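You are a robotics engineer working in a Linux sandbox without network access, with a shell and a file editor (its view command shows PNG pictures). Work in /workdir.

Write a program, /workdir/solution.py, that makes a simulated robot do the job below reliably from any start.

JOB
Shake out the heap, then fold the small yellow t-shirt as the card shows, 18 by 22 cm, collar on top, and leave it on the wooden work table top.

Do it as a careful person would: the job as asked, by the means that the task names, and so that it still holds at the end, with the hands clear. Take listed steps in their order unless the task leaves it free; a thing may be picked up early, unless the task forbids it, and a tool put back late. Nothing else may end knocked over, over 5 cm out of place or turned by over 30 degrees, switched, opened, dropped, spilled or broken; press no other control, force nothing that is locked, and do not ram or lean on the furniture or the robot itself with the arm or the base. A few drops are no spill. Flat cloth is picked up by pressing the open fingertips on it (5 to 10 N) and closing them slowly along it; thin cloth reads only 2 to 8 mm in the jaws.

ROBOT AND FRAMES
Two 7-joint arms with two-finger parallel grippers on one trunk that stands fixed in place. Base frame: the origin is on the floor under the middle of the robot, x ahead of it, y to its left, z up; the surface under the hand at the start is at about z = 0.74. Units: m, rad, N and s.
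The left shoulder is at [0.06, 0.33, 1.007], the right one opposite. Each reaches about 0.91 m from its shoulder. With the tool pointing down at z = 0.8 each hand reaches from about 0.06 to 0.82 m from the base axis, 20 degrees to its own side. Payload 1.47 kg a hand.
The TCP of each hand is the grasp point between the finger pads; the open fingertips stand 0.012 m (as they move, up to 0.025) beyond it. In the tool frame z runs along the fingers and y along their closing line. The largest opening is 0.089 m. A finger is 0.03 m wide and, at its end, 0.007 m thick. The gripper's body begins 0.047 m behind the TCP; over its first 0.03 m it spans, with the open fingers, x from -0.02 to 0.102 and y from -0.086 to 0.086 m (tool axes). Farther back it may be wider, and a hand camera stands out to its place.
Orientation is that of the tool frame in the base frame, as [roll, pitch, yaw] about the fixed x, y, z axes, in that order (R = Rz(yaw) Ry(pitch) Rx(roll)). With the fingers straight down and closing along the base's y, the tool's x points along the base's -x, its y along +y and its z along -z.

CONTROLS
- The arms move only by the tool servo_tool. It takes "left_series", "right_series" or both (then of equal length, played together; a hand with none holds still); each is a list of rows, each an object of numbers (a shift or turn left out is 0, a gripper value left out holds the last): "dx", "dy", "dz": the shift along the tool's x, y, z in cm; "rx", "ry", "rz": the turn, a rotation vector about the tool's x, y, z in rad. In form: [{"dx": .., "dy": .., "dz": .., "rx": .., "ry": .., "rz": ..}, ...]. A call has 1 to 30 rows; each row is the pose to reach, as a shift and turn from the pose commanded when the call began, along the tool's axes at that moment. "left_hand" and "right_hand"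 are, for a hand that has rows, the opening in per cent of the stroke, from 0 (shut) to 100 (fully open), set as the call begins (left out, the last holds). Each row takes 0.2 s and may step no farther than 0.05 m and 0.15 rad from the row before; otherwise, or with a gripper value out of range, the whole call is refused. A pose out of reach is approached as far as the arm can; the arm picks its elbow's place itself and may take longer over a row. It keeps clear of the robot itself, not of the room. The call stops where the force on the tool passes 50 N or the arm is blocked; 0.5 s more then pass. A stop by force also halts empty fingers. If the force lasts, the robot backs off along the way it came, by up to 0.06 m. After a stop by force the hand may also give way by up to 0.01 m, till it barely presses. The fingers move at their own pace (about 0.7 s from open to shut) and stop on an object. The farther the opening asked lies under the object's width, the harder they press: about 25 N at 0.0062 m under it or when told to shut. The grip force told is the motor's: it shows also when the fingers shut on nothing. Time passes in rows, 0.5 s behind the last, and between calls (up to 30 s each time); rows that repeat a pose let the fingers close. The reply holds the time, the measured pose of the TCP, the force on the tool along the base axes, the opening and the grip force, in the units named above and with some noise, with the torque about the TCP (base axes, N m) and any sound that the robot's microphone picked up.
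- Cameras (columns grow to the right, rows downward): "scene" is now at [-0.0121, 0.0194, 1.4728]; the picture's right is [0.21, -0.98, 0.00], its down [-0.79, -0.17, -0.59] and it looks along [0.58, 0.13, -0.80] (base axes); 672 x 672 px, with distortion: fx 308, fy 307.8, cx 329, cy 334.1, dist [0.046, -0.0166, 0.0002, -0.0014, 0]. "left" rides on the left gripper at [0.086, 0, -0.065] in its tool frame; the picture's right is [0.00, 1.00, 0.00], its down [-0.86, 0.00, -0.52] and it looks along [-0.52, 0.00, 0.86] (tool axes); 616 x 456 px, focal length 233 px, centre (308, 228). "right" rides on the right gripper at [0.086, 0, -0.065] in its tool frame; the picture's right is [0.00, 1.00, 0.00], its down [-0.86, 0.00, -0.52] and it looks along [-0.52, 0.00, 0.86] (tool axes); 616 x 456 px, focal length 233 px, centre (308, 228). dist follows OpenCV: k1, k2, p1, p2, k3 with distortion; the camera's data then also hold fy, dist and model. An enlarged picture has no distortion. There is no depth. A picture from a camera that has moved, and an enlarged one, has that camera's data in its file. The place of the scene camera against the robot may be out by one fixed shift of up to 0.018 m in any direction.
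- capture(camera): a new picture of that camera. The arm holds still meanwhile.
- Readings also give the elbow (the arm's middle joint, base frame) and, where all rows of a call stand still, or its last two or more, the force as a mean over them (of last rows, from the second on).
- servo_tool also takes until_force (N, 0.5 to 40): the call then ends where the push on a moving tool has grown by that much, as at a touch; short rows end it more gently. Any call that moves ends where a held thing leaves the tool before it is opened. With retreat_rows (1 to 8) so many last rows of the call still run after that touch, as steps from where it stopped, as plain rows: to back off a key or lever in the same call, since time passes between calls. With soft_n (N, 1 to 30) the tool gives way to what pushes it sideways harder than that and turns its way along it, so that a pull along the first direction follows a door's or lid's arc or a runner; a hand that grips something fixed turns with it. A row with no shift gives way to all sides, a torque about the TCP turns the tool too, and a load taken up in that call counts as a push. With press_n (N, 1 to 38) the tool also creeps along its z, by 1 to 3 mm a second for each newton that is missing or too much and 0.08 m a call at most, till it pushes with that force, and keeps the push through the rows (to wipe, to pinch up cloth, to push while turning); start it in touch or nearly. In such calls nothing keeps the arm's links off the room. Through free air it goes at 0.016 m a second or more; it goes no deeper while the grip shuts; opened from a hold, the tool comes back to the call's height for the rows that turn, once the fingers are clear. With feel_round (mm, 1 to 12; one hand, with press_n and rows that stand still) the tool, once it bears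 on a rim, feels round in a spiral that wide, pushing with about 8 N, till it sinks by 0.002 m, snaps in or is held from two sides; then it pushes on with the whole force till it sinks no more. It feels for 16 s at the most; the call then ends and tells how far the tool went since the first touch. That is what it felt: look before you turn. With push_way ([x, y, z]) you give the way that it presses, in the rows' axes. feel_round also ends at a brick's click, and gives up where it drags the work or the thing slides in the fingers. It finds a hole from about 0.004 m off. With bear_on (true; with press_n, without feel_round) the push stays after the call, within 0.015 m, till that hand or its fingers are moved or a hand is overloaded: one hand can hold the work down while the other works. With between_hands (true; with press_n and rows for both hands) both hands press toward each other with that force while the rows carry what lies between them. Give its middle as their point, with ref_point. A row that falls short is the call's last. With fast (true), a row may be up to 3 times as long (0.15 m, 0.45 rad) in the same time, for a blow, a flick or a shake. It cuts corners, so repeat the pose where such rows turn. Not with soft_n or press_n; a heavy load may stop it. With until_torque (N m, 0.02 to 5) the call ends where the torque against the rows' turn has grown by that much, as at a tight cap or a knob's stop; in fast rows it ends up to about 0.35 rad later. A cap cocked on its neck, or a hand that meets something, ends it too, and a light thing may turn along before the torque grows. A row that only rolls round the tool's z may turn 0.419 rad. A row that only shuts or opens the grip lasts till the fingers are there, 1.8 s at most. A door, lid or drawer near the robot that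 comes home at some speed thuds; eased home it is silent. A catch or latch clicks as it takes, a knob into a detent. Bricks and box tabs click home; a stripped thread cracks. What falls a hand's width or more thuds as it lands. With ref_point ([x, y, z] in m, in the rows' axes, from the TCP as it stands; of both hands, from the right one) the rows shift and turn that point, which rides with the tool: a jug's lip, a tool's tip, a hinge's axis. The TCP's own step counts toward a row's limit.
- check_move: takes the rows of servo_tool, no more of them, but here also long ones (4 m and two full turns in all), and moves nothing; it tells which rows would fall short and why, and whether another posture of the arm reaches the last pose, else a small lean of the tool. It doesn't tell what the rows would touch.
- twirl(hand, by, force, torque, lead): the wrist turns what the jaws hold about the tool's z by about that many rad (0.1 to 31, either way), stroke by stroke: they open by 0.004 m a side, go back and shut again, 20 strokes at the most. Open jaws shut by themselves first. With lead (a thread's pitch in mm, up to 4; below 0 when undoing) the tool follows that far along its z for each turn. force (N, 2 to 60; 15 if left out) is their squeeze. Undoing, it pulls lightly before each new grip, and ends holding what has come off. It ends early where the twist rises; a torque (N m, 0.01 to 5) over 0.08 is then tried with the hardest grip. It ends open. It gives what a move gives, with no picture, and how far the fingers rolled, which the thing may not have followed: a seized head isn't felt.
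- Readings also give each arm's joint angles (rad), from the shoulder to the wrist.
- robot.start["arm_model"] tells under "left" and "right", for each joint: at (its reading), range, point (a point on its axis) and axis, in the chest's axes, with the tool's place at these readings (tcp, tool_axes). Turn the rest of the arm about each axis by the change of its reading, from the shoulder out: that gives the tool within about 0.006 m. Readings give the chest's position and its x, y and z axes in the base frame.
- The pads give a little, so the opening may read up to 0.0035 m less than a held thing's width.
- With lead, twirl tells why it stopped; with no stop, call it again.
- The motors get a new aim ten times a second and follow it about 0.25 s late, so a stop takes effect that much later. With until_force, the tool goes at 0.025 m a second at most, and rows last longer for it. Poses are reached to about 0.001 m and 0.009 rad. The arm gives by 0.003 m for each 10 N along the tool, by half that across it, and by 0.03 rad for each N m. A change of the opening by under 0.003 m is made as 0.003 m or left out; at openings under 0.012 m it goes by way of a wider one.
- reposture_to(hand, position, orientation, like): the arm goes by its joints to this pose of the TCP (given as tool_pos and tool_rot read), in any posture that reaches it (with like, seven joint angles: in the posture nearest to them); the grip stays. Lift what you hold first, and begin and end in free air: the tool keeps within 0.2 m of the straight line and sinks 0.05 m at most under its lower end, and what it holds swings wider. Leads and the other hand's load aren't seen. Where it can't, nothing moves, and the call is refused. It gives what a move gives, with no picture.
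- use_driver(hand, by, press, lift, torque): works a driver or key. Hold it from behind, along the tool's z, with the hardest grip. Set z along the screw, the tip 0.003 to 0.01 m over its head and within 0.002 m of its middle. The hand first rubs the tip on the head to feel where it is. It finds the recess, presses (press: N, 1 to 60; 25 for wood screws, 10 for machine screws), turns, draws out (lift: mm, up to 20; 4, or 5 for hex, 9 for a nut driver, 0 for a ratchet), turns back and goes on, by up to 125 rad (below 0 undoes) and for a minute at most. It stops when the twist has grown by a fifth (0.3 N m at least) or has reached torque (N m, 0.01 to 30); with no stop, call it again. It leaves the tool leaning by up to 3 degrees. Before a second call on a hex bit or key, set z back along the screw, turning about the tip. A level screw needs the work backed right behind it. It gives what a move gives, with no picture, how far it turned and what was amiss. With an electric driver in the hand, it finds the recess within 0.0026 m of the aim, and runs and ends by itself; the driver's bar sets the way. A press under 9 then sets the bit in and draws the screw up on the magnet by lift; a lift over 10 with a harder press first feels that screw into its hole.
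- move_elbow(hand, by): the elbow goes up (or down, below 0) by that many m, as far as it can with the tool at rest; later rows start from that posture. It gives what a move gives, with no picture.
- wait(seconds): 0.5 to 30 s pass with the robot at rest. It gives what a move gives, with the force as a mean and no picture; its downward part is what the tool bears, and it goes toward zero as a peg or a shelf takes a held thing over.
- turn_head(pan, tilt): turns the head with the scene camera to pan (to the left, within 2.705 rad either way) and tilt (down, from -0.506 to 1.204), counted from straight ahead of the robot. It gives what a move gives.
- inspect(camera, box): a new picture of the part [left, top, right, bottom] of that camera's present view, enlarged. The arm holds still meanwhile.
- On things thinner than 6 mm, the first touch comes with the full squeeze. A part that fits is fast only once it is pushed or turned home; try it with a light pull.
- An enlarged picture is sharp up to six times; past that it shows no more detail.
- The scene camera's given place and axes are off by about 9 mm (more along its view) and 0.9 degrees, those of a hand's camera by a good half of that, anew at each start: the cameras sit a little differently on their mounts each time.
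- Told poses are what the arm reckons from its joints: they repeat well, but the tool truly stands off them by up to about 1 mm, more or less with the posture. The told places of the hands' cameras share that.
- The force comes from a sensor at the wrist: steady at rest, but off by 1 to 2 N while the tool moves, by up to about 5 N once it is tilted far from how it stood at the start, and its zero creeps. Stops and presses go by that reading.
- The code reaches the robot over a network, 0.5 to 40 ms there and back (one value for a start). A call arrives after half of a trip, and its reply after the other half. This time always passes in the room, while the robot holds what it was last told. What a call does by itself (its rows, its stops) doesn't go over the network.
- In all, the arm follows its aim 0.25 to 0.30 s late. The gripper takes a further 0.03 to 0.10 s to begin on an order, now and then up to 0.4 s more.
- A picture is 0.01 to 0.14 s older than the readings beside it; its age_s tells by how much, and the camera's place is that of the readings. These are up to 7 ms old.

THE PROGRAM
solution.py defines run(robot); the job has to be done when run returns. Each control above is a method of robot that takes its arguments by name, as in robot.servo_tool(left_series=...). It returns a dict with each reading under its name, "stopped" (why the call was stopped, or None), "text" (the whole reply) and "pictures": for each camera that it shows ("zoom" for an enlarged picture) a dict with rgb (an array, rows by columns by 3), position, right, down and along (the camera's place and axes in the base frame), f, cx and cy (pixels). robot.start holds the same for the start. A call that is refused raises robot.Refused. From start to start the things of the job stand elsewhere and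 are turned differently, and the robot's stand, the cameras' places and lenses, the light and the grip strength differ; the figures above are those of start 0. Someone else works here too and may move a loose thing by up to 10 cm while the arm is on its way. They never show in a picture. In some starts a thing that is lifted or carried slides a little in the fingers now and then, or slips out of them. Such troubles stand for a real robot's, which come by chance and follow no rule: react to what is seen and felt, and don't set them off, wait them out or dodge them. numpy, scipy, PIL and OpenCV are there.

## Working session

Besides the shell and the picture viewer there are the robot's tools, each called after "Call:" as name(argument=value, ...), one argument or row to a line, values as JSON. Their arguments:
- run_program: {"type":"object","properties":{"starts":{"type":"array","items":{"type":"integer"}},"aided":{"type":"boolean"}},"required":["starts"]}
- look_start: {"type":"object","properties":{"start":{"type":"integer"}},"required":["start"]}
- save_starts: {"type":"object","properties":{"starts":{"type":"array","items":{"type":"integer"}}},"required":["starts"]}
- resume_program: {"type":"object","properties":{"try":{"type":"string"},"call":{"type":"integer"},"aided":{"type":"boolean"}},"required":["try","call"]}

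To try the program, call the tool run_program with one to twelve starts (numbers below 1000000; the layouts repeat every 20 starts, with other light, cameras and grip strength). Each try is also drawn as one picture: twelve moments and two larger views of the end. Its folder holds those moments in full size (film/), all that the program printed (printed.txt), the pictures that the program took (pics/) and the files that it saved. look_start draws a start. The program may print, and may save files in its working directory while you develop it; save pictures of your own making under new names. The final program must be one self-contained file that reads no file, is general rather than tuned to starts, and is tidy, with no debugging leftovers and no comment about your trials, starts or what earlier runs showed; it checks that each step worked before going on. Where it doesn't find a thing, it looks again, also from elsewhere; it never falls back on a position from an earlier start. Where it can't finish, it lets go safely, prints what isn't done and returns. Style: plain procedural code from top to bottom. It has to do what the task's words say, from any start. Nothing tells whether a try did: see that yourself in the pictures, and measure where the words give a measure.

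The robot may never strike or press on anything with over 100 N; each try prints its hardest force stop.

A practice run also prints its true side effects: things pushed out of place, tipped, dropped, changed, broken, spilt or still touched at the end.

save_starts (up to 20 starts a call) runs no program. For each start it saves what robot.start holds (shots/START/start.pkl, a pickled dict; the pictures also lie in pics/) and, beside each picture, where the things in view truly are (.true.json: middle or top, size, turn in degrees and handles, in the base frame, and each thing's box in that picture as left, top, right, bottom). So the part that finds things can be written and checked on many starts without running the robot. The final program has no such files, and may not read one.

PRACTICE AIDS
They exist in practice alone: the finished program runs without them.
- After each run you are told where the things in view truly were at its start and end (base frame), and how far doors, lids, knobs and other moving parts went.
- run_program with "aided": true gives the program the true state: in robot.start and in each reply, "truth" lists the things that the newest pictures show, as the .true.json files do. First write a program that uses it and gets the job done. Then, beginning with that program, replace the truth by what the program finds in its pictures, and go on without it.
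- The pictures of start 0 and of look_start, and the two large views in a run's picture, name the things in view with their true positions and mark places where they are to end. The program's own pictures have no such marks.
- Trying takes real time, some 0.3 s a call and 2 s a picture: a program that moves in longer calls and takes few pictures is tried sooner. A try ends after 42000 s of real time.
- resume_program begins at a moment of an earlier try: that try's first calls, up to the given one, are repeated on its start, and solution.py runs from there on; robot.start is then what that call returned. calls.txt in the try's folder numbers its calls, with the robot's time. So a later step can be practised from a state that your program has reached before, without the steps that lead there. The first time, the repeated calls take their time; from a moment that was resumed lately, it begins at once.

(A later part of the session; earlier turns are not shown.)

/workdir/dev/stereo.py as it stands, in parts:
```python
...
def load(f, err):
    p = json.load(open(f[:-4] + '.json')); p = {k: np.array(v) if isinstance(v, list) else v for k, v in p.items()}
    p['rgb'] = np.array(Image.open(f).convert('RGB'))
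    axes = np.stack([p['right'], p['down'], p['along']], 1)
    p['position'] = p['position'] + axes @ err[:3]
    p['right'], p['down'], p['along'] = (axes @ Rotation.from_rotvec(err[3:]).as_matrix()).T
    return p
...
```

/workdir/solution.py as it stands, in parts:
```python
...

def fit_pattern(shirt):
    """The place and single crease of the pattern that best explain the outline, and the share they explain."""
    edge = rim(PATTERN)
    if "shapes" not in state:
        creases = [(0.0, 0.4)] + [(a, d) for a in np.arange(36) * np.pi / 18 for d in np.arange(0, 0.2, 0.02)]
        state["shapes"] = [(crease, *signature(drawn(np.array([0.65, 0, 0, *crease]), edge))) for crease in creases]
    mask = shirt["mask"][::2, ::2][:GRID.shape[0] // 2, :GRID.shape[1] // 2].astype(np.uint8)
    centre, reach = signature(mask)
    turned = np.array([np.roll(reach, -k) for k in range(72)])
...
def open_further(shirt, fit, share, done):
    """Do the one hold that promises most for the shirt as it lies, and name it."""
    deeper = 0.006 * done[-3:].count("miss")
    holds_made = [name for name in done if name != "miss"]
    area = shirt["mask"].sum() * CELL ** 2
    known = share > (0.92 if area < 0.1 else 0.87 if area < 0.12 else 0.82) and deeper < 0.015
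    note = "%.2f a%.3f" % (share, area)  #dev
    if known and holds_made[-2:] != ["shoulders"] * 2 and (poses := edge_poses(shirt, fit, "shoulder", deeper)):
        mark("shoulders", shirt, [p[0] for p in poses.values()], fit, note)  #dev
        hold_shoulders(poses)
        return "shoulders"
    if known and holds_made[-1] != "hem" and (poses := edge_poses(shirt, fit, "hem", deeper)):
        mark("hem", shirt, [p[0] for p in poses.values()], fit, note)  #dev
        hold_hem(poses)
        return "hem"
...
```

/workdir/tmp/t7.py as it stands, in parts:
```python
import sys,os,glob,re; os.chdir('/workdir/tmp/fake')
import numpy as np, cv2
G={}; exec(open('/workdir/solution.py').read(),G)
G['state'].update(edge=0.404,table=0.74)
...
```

View /workdir/tmp/a.png

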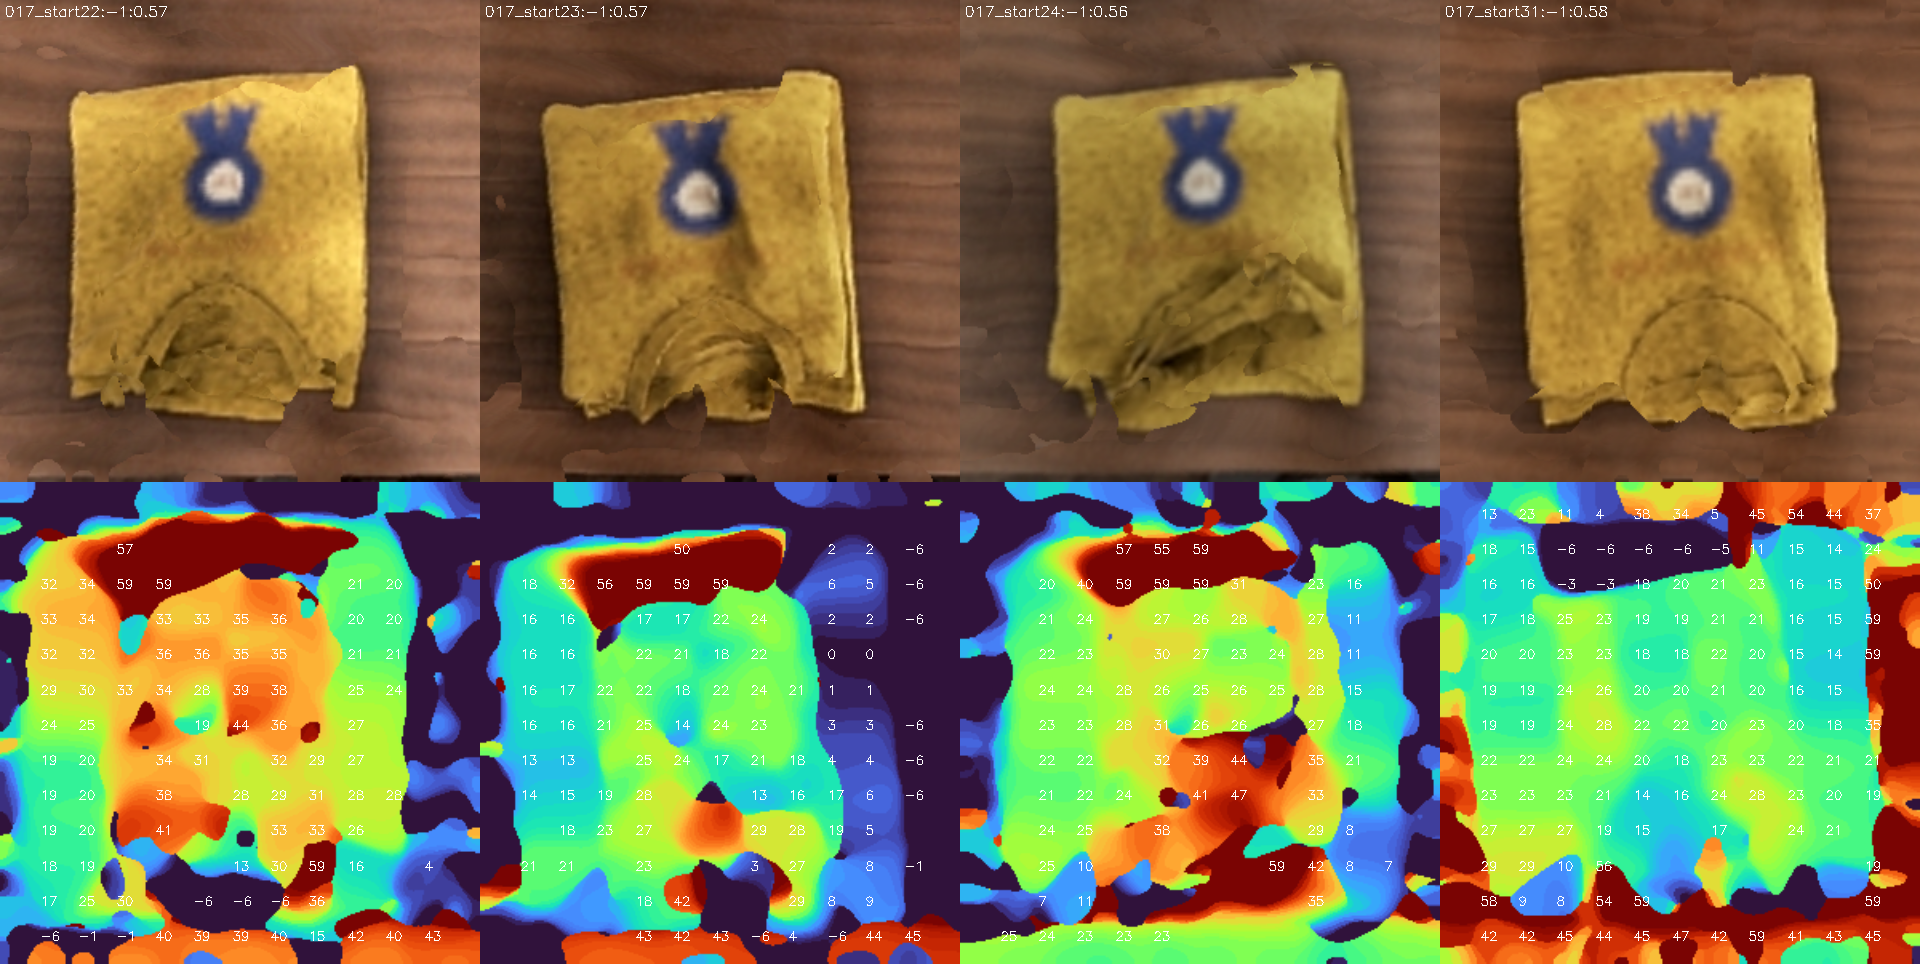

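```bash
cd /workdir; cat > tmp/t8.py <<'E'
import sys,os,glob,re; os.chdir('/workdir/tmp/fake')
import numpy as np, cv2
G={}; exec(open('/workdir/solution.py').read(),G)
G['state'].update(edge=0.404,table=0.74)
tiles=[]
for f in sorted(glob.glob('/workdir/runs/017_*/m*.npz')):
    if not re.search('shoulders|hem|flat|corners',f): continue
    d=np.load(f); shirt=dict(mask=d['mask'],outline=d['outline'],print=d['ink'])
    if d['mask'].sum()*4e-6<0.125 or len(d['ink'])>50: continue
    fit,share=G['fit_pattern'](shirt)
    if abs(G['wrap'](fit[2]))>0.3: continue
    frame=(G['placed'](fit,(0,0)),G['wrap'](fit[2]))
    try: frame,w=G['centred'](shirt,frame,0.22)
    except Exception as e: print(f,e); continue
    pts=G['local'](shirt['outline'],frame)
    near=G['border'](shirt,frame,0,-1,np.linspace(-0.14,0.14,8))
    far=G['border'](shirt,frame,0,1,np.array([-0.13,-0.09,-0.05,0.05,0.09,0.13]))
    tips=[pts[np.argmax(pts[:,1]*s)] for s in (-1,1)]
    print(f.split('start')[1][:-4].ljust(17),'%.2f a%.3f'%(share,d['mask'].sum()*4e-6),'ang %.2f'%frame[1],'w',np.round(w*1000).astype(int),'near',np.round(near*1000).astype(int),'far',np.round(far*1000).astype(int),'tips',np.round(np.ravel(tips)*1000).astype(int))
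    tiles.append(cv2.imread(f.replace('/m','/d').replace('.npz','.jpg'))[40:620,60:700]); cv2.putText(tiles[-1],f.split('start')[1][:-4],(5,570),0,1,(255,255,255),2)
while len(tiles)%6: tiles.append(tiles[0]*0)
cv2.imwrite('/workdir/tmp/a.png',cv2.resize(np.vstack([np.hstack(tiles[i:i+6]) for i in range(0,len(tiles),6)]),None,fx=0.5,fy=0.5,interpolation=cv2.INTER_AREA))
E
python3 tmp/t8.py 2>&1 | head -50
```

```text
20/m12_shoulders  0.93 a0.145 ang 0.01 w [326 315] near [10  7  1  0 -2 -7 -6 -2] far [401 409 424 421 423 396] tips [ 362 -223  308  243]
20/m15_hem        0.96 a0.148 ang -0.06 w [321 323] near [ 7  4  2  1 -4 -4 -5 -1] far [407 419 436 432 419 397] tips [ 317 -216  336  248]
21/m09_hem        0.95 a0.148 ang 0.01 w [324 323] near [ 1  2  0 -1  3  0 -2 -3] far [410 424 439 428 422 403] tips [ 353 -240  271  223]
21/m14_shoulders  0.96 a0.152 ang 0.01 w [325 330] near [-5 -5 -4 -4  2  2  3  3] far [409 425 444 446 425 407] tips [ 336 -252  288  223]
21/m17_flat       0.98 a0.153 ang -0.01 w [324 330] near [-1 -1 -3 -4  2  1  1  0] far [409 427 442 445 425 408] tips [ 324 -247  322  231]
22/m09_shoulders  0.96 a0.142 ang -0.03 w [319 319] near [ 5  2 -1  0  1  6 13 22] far [389 408 425 425 401 384] tips [ 309 -244  308  245]
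22/m12_flat       0.98 a0.152 ang -0.03 w [328 329] near [ 2  3  2  1 -1 -2 -3 -4] far [408 425 440 441 420 399] tips [ 328 -244  323  245]
22/m15_flat       0.98 a0.152 ang -0.03 w [328 328] near [ 2  3  2  1 -3 -2 -3 -6] far [408 425 440 441 420 399] tips [ 328 -243  321  245]
23/m13_flat       0.97 a0.150 ang 0.01 w [317 316] near [ 5  1  2  0  1 -3 -2 -2] far [411 421 438 441 420 402] tips [ 330 -251  334  243]
24/m07_hem        0.95 a0.134 ang 0.06 w [319 311] near [14  8  4  3 -1 -7 -6 -6] far [369 375 378 388 384 392] tips [ 328 -234  320  247]
24/m12_shoulders  0.96 a0.143 ang 0.03 w [325 324] near [ 3  3  2 -1  1 -2  1  1] far [402 421 439 436 413 399] tips [ 335 -246  367  182]
24/m15_flat       0.96 a0.148 ang -0.00 w [322 324] near [ 4  2  0  0  2 -4 -2  0] far [402 418 434 430 414 396] tips [ 340 -243  342  241]
26/m13_shoulders  0.96 a0.149 ang -0.02 w [318 321] near [12  6  3  0 -2 -5 -6 -2] far [408 422 435 431 417 396] tips [ 341 -246  319  249]
26/m16_hem        0.95 a0.146 ang -0.03 w [314 317] near [11  6  3  1  0 -3 -1  6] far [411 422 437 435 418 397] tips [ 336 -244  338  236]
27/m15_shoulders  0.94 a0.136 ang 0.06 w [298 295] near [ 6  0 -1  1  1  1  0  4] far [399 412 424 428 426 404] tips [ 359 -181  314  244]
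27/m18_corners    0.94 a0.146 ang 0.02 w [312 312] near [ 5  0 -3  0  0  1  2  3] far [402 418 435 437 418 397] tips [ 353 -234  316  247]
28/m14_shoulders  0.93 a0.145 ang 0.06 w [312 310] near [ 4  0 -2 -1  1  4  8 12] far [401 420 436 440 418 398] tips [ 319 -246  336  244]
28/m17_hem        0.93 a0.143 ang 0.07 w [314 311] near [ 3 -2 -4 -1  1  4  7 11] far [391 417 436 436 409 392] tips [ 322 -244  347  231]
29/m09_shoulders  0.95 a0.145 ang -0.03 w [318 321] near [ 4  3 -1  0  1  0 -1 -1] far [406 422 439 436 415 396] tips [ 328 -237  279  206]
29/m12_hem        0.93 a0.140 ang -0.01 w [323 327] near [ 4  2 -1 -1  0  0  0 -1] far [392 409 427 430 412 398] tips [ 265 -179  286  213]
29/m17_shoulders  0.94 a0.131 ang -0.00 w [323 327] near [12  6  2  0  0  2  2  4] far [364 382 400 402 380 360] tips [ 249 -216  245  214]
29/m20_hem        0.95 a0.144 ang -0.04 w [325 329] near [-2 -1  0  0  1  1  2  0] far [394 409 430 430 403 385] tips [ 272 -212  302  236]
30/m14_shoulders  0.95 a0.146 ang -0.03 w [319 310] near [12  5  2  1 -1 -2 -3  0] far [404 423 436 431 412 391] tips [ 332 -244  320  248]
31/m13_shoulders  0.95 a0.146 ang -0.00 w [320 316] near [-5 -8 -6 -4  2  6  7  7] far [399 414 422 428 416 401] tips [ 296 -243  332  243]
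31/m16_flat       0.97 a0.151 ang 0.01 w [326 324] near [-3 -5 -4 -2  0  0  1  3] far [393 417 428 434 419 405] tips [ 313 -248  339  242]
```

View /workdir/tmp/a.png

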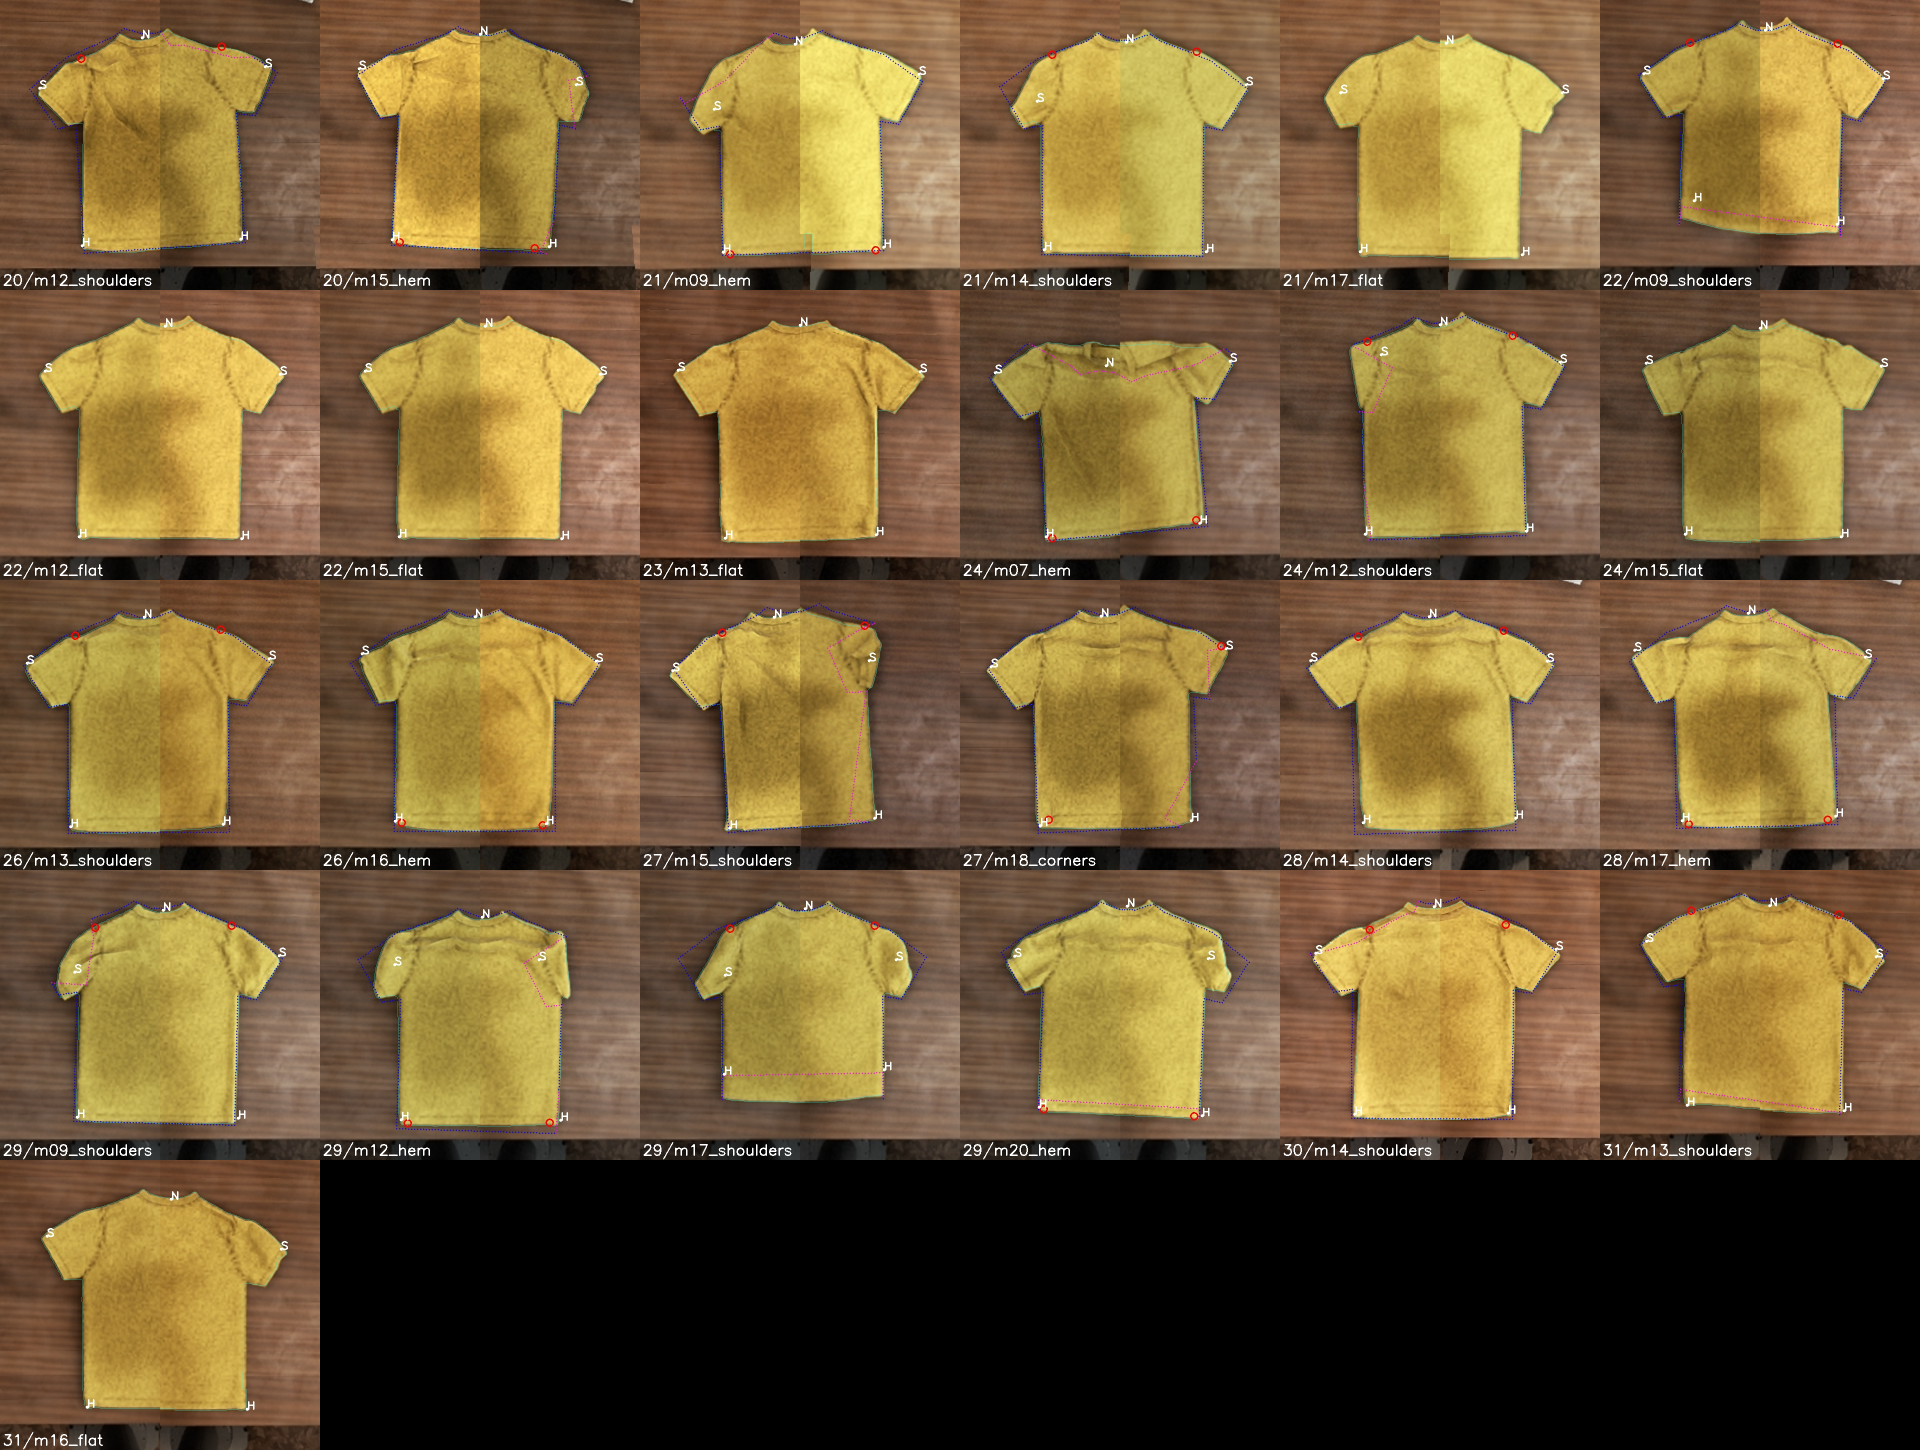

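```bash
cd /workdir && ls && wc -l src/*.py && cat src/a_base.py
```

```text
__pycache__
dev
pics
runs
shots
solution.py
src
src_v1
src_v2
start0
tmp
  250 src/a_base.py
  242 src/b_see.py
  294 src/c_spread.py
  272 src/d_fold.py
   68 src/dev_tools.py
   31 src/x_both.py
   36 src/x_foldtest.py
   14 src/x_main.py
   33 src/x_pat.py
   36 src/x_tmp.py
 1276 total
"""Shake out a heaped t-shirt and fold it as the card shows: face down, sides in, hem up, turn over."""
import cv2
import numpy as np
from scipy.optimize import least_squares, minimize
from scipy.spatial.transform import Rotation

HANDS = ("left", "right")
SIDE = {"left": 1.0, "right": -1.0}
UP = np.array([0.0, 0.0, 1.0])
TIP = 0.0245            # how far the nearly shut fingertips stand beyond the TCP
WIDTH, LENGTH = 0.18, 0.22          # the folded size on the card
LEEWAY, STRAY = 0.015, 0.009        # a little less than the card allows
CREEP = 0.03            # how far the hem creeps on past the collar as the shirt is turned over
OPENING = 40            # per cent, for a pinch
INSET = 0.005           # from an edge of the cloth to the middle of the jaws
BITE = 0.022            # cloth that such a pinch takes, from the edge to the inner finger
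SPAN = 0.118            # between the hands where they work side by side
DRAW = 0.016            # how far the inner finger draws the cloth along as it shuts
LAST_TRY, LAST_HOLD = 650, 900      # seconds after which no fold is undone, and no spreading goes on

# The plan view of the table: rows run toward the robot, columns to its right.
CELL, FAR, LEFT = 0.002, 0.98, 0.56
GRID = np.stack(np.meshgrid(np.arange(FAR, 0.32, -CELL), np.arange(LEFT, -0.66, -CELL), indexing="ij"), -1)

# The flat shirt: along from the hem, and across from the middle.
HALF = np.array([(0, 0.161), (0.258, 0.161), (0.252, 0.198), (0.335, 0.248), (0.392, 0.172), (0.428, 0.075),
                 (0.443, 0.052), (0.43, 0.015)])
PATTERN = np.vstack([HALF, HALF[::-1] * (1, -1)])
PLACES = {"hem": (0.0, 0.161), "sleeve": (0.335, 0.248), "shoulder": (0.398, 0.152)}
ROSETTE = (0.15, 0.0)   # the blue of the print, from the collar
MIDDLE = np.array([0.23, 0.0])

state = {}


class Trouble(Exception):
    """A step did not work; the shirt has to be put down and looked at again."""


class Missed(Trouble):
    """A pinch did not take the cloth that it was meant to."""


class Stuck(Exception):
    """The job cannot be finished."""


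# ---------------------------------------------------------------- geometry

def unit(v):
    return np.asarray(v, float) / max(np.linalg.norm(v), 1e-9)


def way(angle):
    return np.array([np.cos(angle), np.sin(angle)])


def angle_of(v):
    return float(np.arctan2(v[1], v[0]))


def across(v):
    return np.array([-v[1], v[0]])


def wrap(angle, period=2 * np.pi):
    return (angle + period / 2) % period - period / 2


def at(xy, height):
    return np.array([xy[0], xy[1], state["table"] + height])


def down(heading=0.0, lean=0.0, toward=None):
    """Tool axes: fingers down, camera on the side of heading, fingertips swung by lean to the side of toward."""
    toward = heading if toward is None else toward
    tilt = Rotation.from_rotvec(np.array([np.sin(toward), -np.cos(toward), 0.0]) * lean)
    return (tilt * Rotation.from_euler("z", heading)).as_matrix() @ np.diag([1.0, -1.0, -1.0])


def shoulder(hand):
    return np.array([0.06, 0.33 * SIDE[hand], 1.007])


def azimuth(hand, point):
    return angle_of(point[:2] - shoulder(hand)[:2])


def reaches(hand, point, axes):
    wrist = point - (0.247 + TIP) * axes[:, 2] - shoulder(hand)
    along = wrist @ axes[:, 2]
    return np.hypot(along, np.linalg.norm(wrist - along * axes[:, 2]) - 0.076) < 0.625


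def pose(hand, point, heading, least=0.0, toward=None):
    """The fingertips at point, with the tool leaning no more than the reach asks for."""
    toward = azimuth(hand, point) if toward is None else toward
    for lean in np.arange(least, 1.4, 0.02):
        axes = down(heading, lean, toward)
        if reaches(hand, point, axes):
            break
    return point, axes


def arm_points(hand, point, axes):
    """Points along the forearm, wrist, gripper and camera, with the elbow up."""
    flange = point - (0.247 + TIP) * axes[:, 2]
    back = shoulder(hand) - flange
    wrist = flange + 0.076 * unit(back - (back @ axes[:, 2]) * axes[:, 2])
    line = wrist - shoulder(hand)
    span = min(np.linalg.norm(line), 0.645)
    along = (0.298 ** 2 - 0.351 ** 2 + span ** 2) / (2 * span)
    lift = unit(UP - unit(line)[2] * unit(line)) * np.sqrt(max(0.298 ** 2 - along ** 2, 0))
    elbow = shoulder(hand) + unit(line) * along + lift
    body = point - 0.1 * axes[:, 2]
    joints = [elbow, wrist, flange, body, body + 0.065 * axes[:, 0]]
    return np.vstack([np.linspace(a, b, 8) for a, b in zip(joints, joints[1:])])


def gap(poses):
    """The least distance between the middle lines of the two arms."""
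    left, right = (arm_points(hand, *poses[hand]) for hand in HANDS)
    return np.linalg.norm(left[:, None] - right, axis=-1).min()


# ---------------------------------------------------------------- moving

def axes_of(hand):
    return Rotation.from_euler("xyz", state["reply"][hand + "_tool_rot"]).as_matrix()


def heading_of(hand):
    axes = axes_of(hand)
    return angle_of(axes[:2, 0] - axes[:2, 2] * axes[2, 0] / (axes[2, 2] - 1))


def tip(hand):
    return np.array(state["reply"][hand + "_tool_pos"]) + axes_of(hand)[:, 2] * TIP


def holds(hand):
    return 0.0008 < state["reply"][hand + "_grip_width"] < 0.03 and hand in state["shut"]


def row(hand, point, axes):
    start = axes_of(hand)
    shift = start.T @ (point - axes[:, 2] * TIP - state["reply"][hand + "_tool_pos"]) * 100
    turn = Rotation.from_matrix(start.T @ axes).as_rotvec()
    return dict(zip(("dx", "dy", "dz", "rx", "ry", "rz"), (round(float(v), 4) for v in (*shift, *turn))))


def play(paths, opening=None, **options):
    """Run the hands through lists of poses; raises Trouble at a stop or where the cloth is lost."""
    if opening is not None:
        state["shut"] = state["shut"] | set(paths) if opening == 0 else state["shut"] - set(paths)
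    count = len(next(iter(paths.values())))
    for first in range(0, count, 30):
        call = dict(options)
        for hand, path in paths.items():
            call[hand + "_series"] = [row(hand, *p) for p in path[first:first + 30]]
            if opening is not None:
                call[hand + "_hand"] = opening
        t, t0 = time.time(), state["reply"]["time"]  #dev
        state["reply"] = state["robot"].servo_tool(**call)
        miss = max(np.linalg.norm(tip(h) - paths[h][min(first + 29, count - 1)][0]) for h in paths)  #dev
        log("      servo", min(30, count - first), "rows", round(state["reply"]["time"] - t0, 1), "s", round(time.time() - t), "real", state["reply"]["stopped"] or "", "MISS %.3f" % miss if miss > 0.006 and "press_n" not in options else "", "GAP %.3f" % g if (g := min(gap({h: paths[h][k] if h in paths else (tip(h), axes_of(h)) for h in HANDS}) for k in range(count))) < 0.15 else "")  #dev
        if state["reply"]["stopped"] and "until_force" not in options:
            raise Trouble("a move was stopped: " + state["reply"]["stopped"])
        if not all(holds(hand) for hand in state["shut"]):
            raise Missed("a pinch took no cloth") if opening == 0 else Trouble("a hand has lost the cloth")


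def travel(stations, step=0.045, opening=None, **options):
    """Go through stations (hand: pose, and maybe a step of their own) in straight lines."""
    hands = [hand for hand in HANDS if any(hand in station for station in stations)]
    now = {hand: (tip(hand), axes_of(hand)) for hand in hands}
    paths = {hand: [] for hand in hands}
    for station in stations:
        goal = {hand: station.get(hand, now[hand]) for hand in hands}
        turns = {hand: Rotation.from_matrix(now[hand][1].T @ goal[hand][1]).as_rotvec() for hand in hands}
        count = 1
        for hand in hands:
            far = np.linalg.norm(goal[hand][0] - now[hand][0]) + TIP * np.linalg.norm(turns[hand][:2])
            count = max(count, far / station.get("step", step),
                        np.linalg.norm(turns[hand]) / (0.3 if options.get("fast") else 0.135))
        for share in np.linspace(0, 1, int(np.ceil(count)) + 1)[1:]:
            for hand in hands:
                point, axes = now[hand]
                paths[hand].append((point + (goal[hand][0] - point) * share,
                                    axes @ Rotation.from_rotvec(turns[hand] * share).as_matrix()))
        now = goal
    play(paths, opening, **options)


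def take_posture(hand, point, axes):
    """Go to a pose by the joints, with the elbow up and the forearm untwisted."""
    state["reply"] = state["robot"].reposture_to(
        hand=hand, position=(point - axes[:, 2] * TIP).tolist(),
        orientation=Rotation.from_matrix(axes).as_euler("xyz").tolist(), like=[0.25, -0.1, 0, 2.0, 0, 1.2, 0.25])


def raised(hands, by):
    return {hand: (tip(hand) + UP * by, axes_of(hand)) for hand in hands}


def aside(hand):
    return at((0.40, 0.46 * SIDE[hand]), 0.38), down(0.3 * SIDE[hand])


def pinch_pose(hand, xy, heading, least=0.0):
    """A pose on the table, closing across heading with level fingertips; turned and leant if the reach asks for it."""
    line = azimuth(hand, xy)
    off = wrap(heading - line, np.pi)
    for share in (1.0, 0.75, 0.5, 0.25, 0.0):
        for lean in np.arange(least, 0.6 if share else 1.0, 0.04):
            axes = down(line + off * share, lean)
            point = at(xy + way(line + off * share) * min(0.01, 0.04 * lean), 0.0)
            if reaches(hand, point + UP * 0.03, axes):
                return point, axes
    return point, axes


def hover(poses, height):
    """The poses with the lowest corner of the fingers that far above them, back along the fingers."""
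    return {hand: (point + UP * 0.015 * abs(axes[2, 0]) + (UP - axes[:, 2]) / 2 * height, axes)
            for hand, (point, axes) in poses.items()}


def pinch(poses, opening=OPENING, force=6, thickness=0.0015):
    """Press the open fingertips on the cloth and shut them along it, on at least that thickness."""
    first = {hand: aside(hand) for hand in HANDS} | hover(poses, 0.11)
    travel([first], 0.1, opening, fast=True)
    travel([hover(poses, 0.04), dict(hover(poses, 0.008), step=0.03)])
    play({hand: [(tip(hand), axes_of(hand))] * 4 for hand in poses}, press_n=force)
    report("  pressed")  #dev
    play({hand: [(tip(hand) + axes_of(hand)[:, 0] * 0.0002 * k, axes_of(hand)) for k in (1, 2, 1)]
          for hand in poses}, 0, press_n=force)
    report("  closed")  #dev
    if any(state["reply"][hand + "_grip_width"] < thickness for hand in poses):
        raise Missed("a pinch took too little cloth")


def let_go(opening=55, sweep=(0.0, 0.0)):
    """Open the hands that are shut, stroke the cloth flat with a sweep and draw them up, clear of it."""
    hands = sorted(state["shut"])
    stations = [{hand: (tip(hand) + (UP - axes_of(hand)[:, 2]) / 2 * height + np.append(sweep, 0) * share, axes_of(hand))
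                 for hand in hands}
                for height, share in ((0.001, 0), (0.002, 0), (0.003, 0.1), (0.005, 0.5), (0.012, 0.9), (0.05, 1), (0.09, 1))]
    travel(stations, opening=opening)
    report("  released")  #dev
```

```bash
cd /workdir && cat src/b_see.py
```

```text
# ---------------------------------------------------------------- seeing

def project(picture, points):
    points = np.asarray(points, float) - picture["position"]
    depth = np.maximum(points @ picture["along"], 1e-3)
    x, y = points @ picture["right"] / depth, points @ picture["down"] / depth
    if picture.get("dist") is not None:
        k1, k2, p1, p2, k3 = picture["dist"]
        r = np.minimum(x * x + y * y, 3)
        gain = 1 + k1 * r + k2 * r * r + k3 * r ** 3
        x, y = x * gain + 2 * p1 * x * y + p2 * (r + 2 * x * x), y * gain + p1 * (r + 2 * y * y) + 2 * p2 * x * y
    return np.stack([x * picture["f"] + picture["cx"], y * picture.get("fy", picture["f"]) + picture["cy"]], -1) - 0.5


def yellow(rgb):
    r, g, b = np.moveaxis(cv2.GaussianBlur(rgb.astype(np.float32), (0, 0), 0.7), -1, 0)
    return (g - b > 0.30 * (r + 6)) & (g - b > 0.52 * (r - b)) & (r > 0.9 * g)


def blue(rgb):
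    r, g, b = np.moveaxis(cv2.GaussianBlur(rgb.astype(np.float32), (0, 0), 0.7), -1, 0)
    return (b > 1.25 * r + 4) & (b > 1.2 * g + 3)


def finger_marks(rgb):
    """The innermost column and the top row of each open finger in a hand camera's picture."""
    bright = cv2.resize(rgb[235:345, 160:456].max(-1).astype(np.float32), None, fx=4, fy=4,
                        interpolation=cv2.INTER_CUBIC)
    marks = []
    for part, side in ((bright[:, :592], -1), (bright[:, :591:-1], 1)):
        part = cv2.GaussianBlur(part, (0, 0), 2)
        dark = part < (np.percentile(part, 5) + np.percentile(part, 50)) / 2
        _, labels, sizes, _ = cv2.connectedComponentsWithStats(dark.astype(np.uint8))
        finger = labels == 1 + np.argmax(sizes[1:, 4])
        top = np.argmax(finger.sum(1) >= 16)
        inner = np.argmax(finger[top:top + 240].sum(0)[::-1] >= 16)
        marks += [side * inner / 4, 7 + top / 4]
    return np.array(marks)


def mount_error(picture):
    """How the camera sits on its mount (shift and turn in its own axes), from where it sees its fingers."""
    marks = finger_marks(picture["rgb"])
    corners = np.array([(-0.0444, 0.044, 0.1146), (-0.047, 0.02327, 0.1025),
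                        (0.0444, 0.044, 0.1146), (0.047, 0.02327, 0.1025)])

    def misfit(error):
        seen = Rotation.from_rotvec(error[3:]).inv().apply(corners - error[:3])
        pixels = seen[range(4), [0, 1, 0, 1]] / seen[:, 2] * picture["f"]
        return np.r_[(pixels - marks) / 0.7, error[:3] / 0.0035, error[3:] / 0.005]

    fit = least_squares(misfit, np.zeros(6))
    log("   mount", marks, fit.x * 1000, fit.cost)  #dev
    return (fit.x, marks) if fit.cost < 16 else None


def plan_view(hand, height):
    """A hand camera's picture laid on the plane at that height over the table, and where it is valid."""
    picture = dict(state["robot"].capture(camera=hand)["pictures"][hand])
    error, marks = state["mount"][hand]
    axes = np.stack([picture["right"], picture["down"], picture["along"]], 1)
    picture["position"] = picture["position"] + axes @ error[:3]
    picture["right"], picture["down"], picture["along"] = (axes @ Rotation.from_rotvec(error[3:]).as_matrix()).T
    pixels = project(picture, np.dstack([GRID, np.full(GRID.shape[:2], state["table"] + height)]))
    u, v = np.moveaxis(pixels.astype(np.float32), -1, 0)
    x, y = u - picture["cx"], v - picture["cy"]
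    free = y < min(marks[1], marks[3]) - 5
    if hand not in state["shut"]:
        free |= (x > marks[0] + 6) & (x < marks[2] - 6) & (y < 150)
    return cv2.remap(picture["rgb"], u, v, cv2.INTER_LINEAR), free & (abs(x) < picture["cx"] - 2) & (v > 1)


def lookout(x=0.62, y=0.0, lean=0.33):
    return {hand: pose(hand, at((x, y + 0.15 * SIDE[hand]), 0.36), 0.0, lean, 0.0) for hand in HANDS}


def go_and_rest(station):
    travel([station], 0.1, 100, fast=True)
    for hand, (point, axes) in station.items():
        joints = state["reply"][hand + "_joint angles"]
        if max(abs(joints[2]), abs(joints[4])) > 1.3 or np.linalg.norm(tip(hand) - point) > 0.02:
            log("REPOSTURE", hand, joints)  #dev
            take_posture(hand, point, axes)
    travel([station])


def biggest(mask):
    """The largest patch of a mask, filled, with its outline on the table; None if there is none to speak of."""
    mask = cv2.morphologyEx(mask.astype(np.uint8), cv2.MORPH_OPEN, np.ones((3, 3)))
    mask = cv2.morphologyEx(mask, cv2.MORPH_CLOSE, np.ones((5, 5)))
    contours = cv2.findContours(mask, cv2.RETR_EXTERNAL, cv2.CHAIN_APPROX_NONE)[0]
    contour = max(contours, key=cv2.contourArea, default=None)
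    if contour is None or cv2.contourArea(contour) * CELL ** 2 < 0.006:
        return None
    return cv2.drawContours(np.zeros_like(mask), [contour], 0, 1, -1) > 0, GRID[contour[:, 0, 1], contour[:, 0, 0]]


def combine(views):
    """The shirt as all views that see a place agree on it: its mask, outline and the blue of its print."""
    cloth = np.any([valid for _, valid in views], 0)
    for rgb, valid in views:
        near = cv2.dilate(yellow(rgb).astype(np.uint8), np.ones((21, 21))) > 0
        ink = cv2.dilate((blue(rgb) & near).astype(np.uint8), np.ones((3, 3))) > 0
        cloth &= yellow(rgb) | ink | ~valid
    found = biggest(cloth)
    if found is None:
        return None
    ink = np.any([blue(rgb) & valid for rgb, valid in views], 0) & found[0]
    return {"mask": found[0], "outline": found[1], "print": GRID[ink], "views": views}


def look(height=0.005, x=0.62):
    """Find the shirt from above with both hand cameras; from further places too if it isn't there."""
    for y in (0.0, 0.15, -0.15):
        go_and_rest(lookout(x, y))
        shirt = combine([plan_view(hand, height) for hand in HANDS])
        if shirt:
            report("look")  #dev
            return shirt
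    raise Stuck("the shirt is not to be seen on the table")


def shows_print(shirt):
    return len(shirt["print"]) * CELL ** 2 > 0.0004


def front_edge(views):
    """Where the table top begins, seen as the sharpest rise in brightness ahead of the robot."""
    rows = (GRID[:, 0, 0] < 0.55)
    rises = []
    for rgb, valid in views:
        red = np.log(rgb[..., 0] + 8.0)
        usable = valid & ~yellow(rgb) & (abs(GRID[..., 1]) < 0.3)
        rises.append(np.where(np.roll(usable, 2, 0) & np.roll(usable, -2, 0),
                              np.roll(red, 2, 0) - np.roll(red, -2, 0), 0)[rows][:-2])
    return float(GRID[rows, 0, 0][np.argmax(np.hstack(rises).sum(1))])


def print_faces_robot(place):
    """Whether the head camera sees the blue of the print about this place on the hanging shirt."""
    scene = state["scene"]
    centre = project(scene, place)
    half = 0.09 * scene["f"] / ((place - scene["position"]) @ scene["along"])
    box = [int(v) for v in np.clip(np.r_[centre - half, centre + half], 0, scene["rgb"].shape[0])]
    rgb = state["robot"].inspect(camera="scene", box=box)["pictures"]["zoom"]["rgb"]
    dump("face", rgb)  #dev
    log("   face: blue", blue(rgb).mean(), "yellow", yellow(rgb).mean())  #dev
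    return blue(rgb).mean() > 0.008


# ---------------------------------------------------------------- the shirt's pattern, folded over once

def rim(polygon, spacing=0.01):
    return np.vstack([np.linspace(a, b, int(np.linalg.norm(b - a) / spacing) + 1, endpoint=False)
                      for a, b in zip(polygon, np.roll(polygon, -1, 0))])


def beyond(fit, points):
    """How far points of the pattern lie beyond the crease of fit = (x, y, turn, crease angle, crease offset)."""
    return (np.asarray(points) - MIDDLE) @ way(fit[3]) - fit[4]


def placed(fit, points):
    return fit[:2] + (np.asarray(points) - MIDDLE) @ np.array([way(fit[2]), across(way(fit[2]))])


def folded(fit, points):
    """Where points of the pattern lie on the table."""
    return placed(fit, points - 2 * np.maximum(beyond(fit, points), 0)[..., None] * way(fit[3]))


def drawn(fit, edge, shrink=2):
    depth = beyond(fit, edge)[:, None]
    picture = np.zeros((GRID.shape[0] // shrink, GRID.shape[1] // shrink), np.uint8)
    for shift in (np.maximum(depth, 0), depth + np.maximum(depth, 0)) if depth.max() > 0 else (0 * depth,):
        cells = ((FAR, LEFT) - placed(fit, edge - shift * way(fit[3])))[:, ::-1] / CELL / shrink
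        cv2.fillPoly(picture, [np.round(cells * 16).astype(np.int32)], 1, shift=4)
    return picture


def signature(mask, shrink=2):
    """The middle of a shape and how far it reaches from there in 72 directions."""
    points = GRID[::shrink, ::shrink][:mask.shape[0], :mask.shape[1]][mask > 0]
    centre = points.mean(0)
    offsets = points - centre
    reach = np.zeros(72)
    sectors = np.round(np.arctan2(offsets[:, 1], offsets[:, 0]) / (np.pi / 36)).astype(int) % 72
    np.maximum.at(reach, sectors, np.linalg.norm(offsets, axis=1))
    return centre, reach


def fit_pattern(shirt):
    """The place and single crease of the pattern that best explain the outline, and the share they explain."""
    edge = rim(PATTERN)
    if "shapes" not in state:
        creases = [(0.0, 0.4)] + [(a, d) for a in np.arange(36) * np.pi / 18 for d in np.arange(0, 0.2, 0.02)]
        state["shapes"] = [(crease, *signature(drawn(np.array([0.65, 0, 0, *crease]), edge))) for crease in creases]
    mask = shirt["mask"][::2, ::2][:GRID.shape[0] // 2, :GRID.shape[1] // 2].astype(np.uint8)
    centre, reach = signature(mask)
    turned = np.array([np.roll(reach, -k) for k in range(72)])
    guesses = []
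    for crease, middle, shape in state["shapes"]:
        errors = np.abs(turned - shape).mean(1)
        turn = np.argmin(errors) * np.pi / 36
        origin = centre + ((0.65, 0) - middle) @ np.array([way(turn), across(way(turn))])
        guesses.append((errors.min(), np.array([*origin, turn, *crease])))
    guesses.sort(key=lambda guess: guess[0])
    starts = []
    for _, fit in guesses:
        if all(abs(wrap(fit[2] - s[2])) > 0.4 or abs(wrap(fit[3] - s[3])) > 0.4 for s in starts):
            starts.append(fit)
        if len(starts) == 7:
            break

    def unexplained(fit):
        model = drawn(fit, edge)
        return cv2.countNonZero(model ^ mask) / cv2.countNonZero(model | mask)

    steps = np.vstack([np.zeros(5), np.diag([0.015, 0.015, 0.08, 0.15, 0.02])])
    results = [minimize(unexplained, fit, method="Nelder-Mead",
                        options={"initial_simplex": fit + steps, "maxfev": 220}) for fit in starts]
    best = min(results, key=lambda result: result.fun)
    state["others"] = sorted((round(1 - r.fun, 3), np.round(r.x[2:], 2).tolist()) for r in results)[::-1]  #dev
    return best.x, 1 - best.fun


def nearest(outline, point):
    return outline[np.argmin(np.linalg.norm(outline - point, axis=1))]


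def free_place(shirt, fit, name, side):
    """A named place of the pattern on the outline, if it is seen there with no other part of the shirt on it."""
    place = np.array(PLACES[name]) * (1, side)
    point = folded(fit, place)
    cloth = np.vstack([MIDDLE + (rim(PATTERN) - MIDDLE) * share for share in np.linspace(0.1, 1, 16)])
    foreign = folded(fit, cloth[np.linalg.norm(cloth - place, axis=1) > 0.09])
    seen = nearest(shirt["outline"], point)
    if beyond(fit, place) > 0.025 or np.linalg.norm(foreign - point, axis=1).min() < 0.028:
        return None
    return seen if np.linalg.norm(seen - point) < (0.02 if name == "shoulder" else 0.03) else None
```

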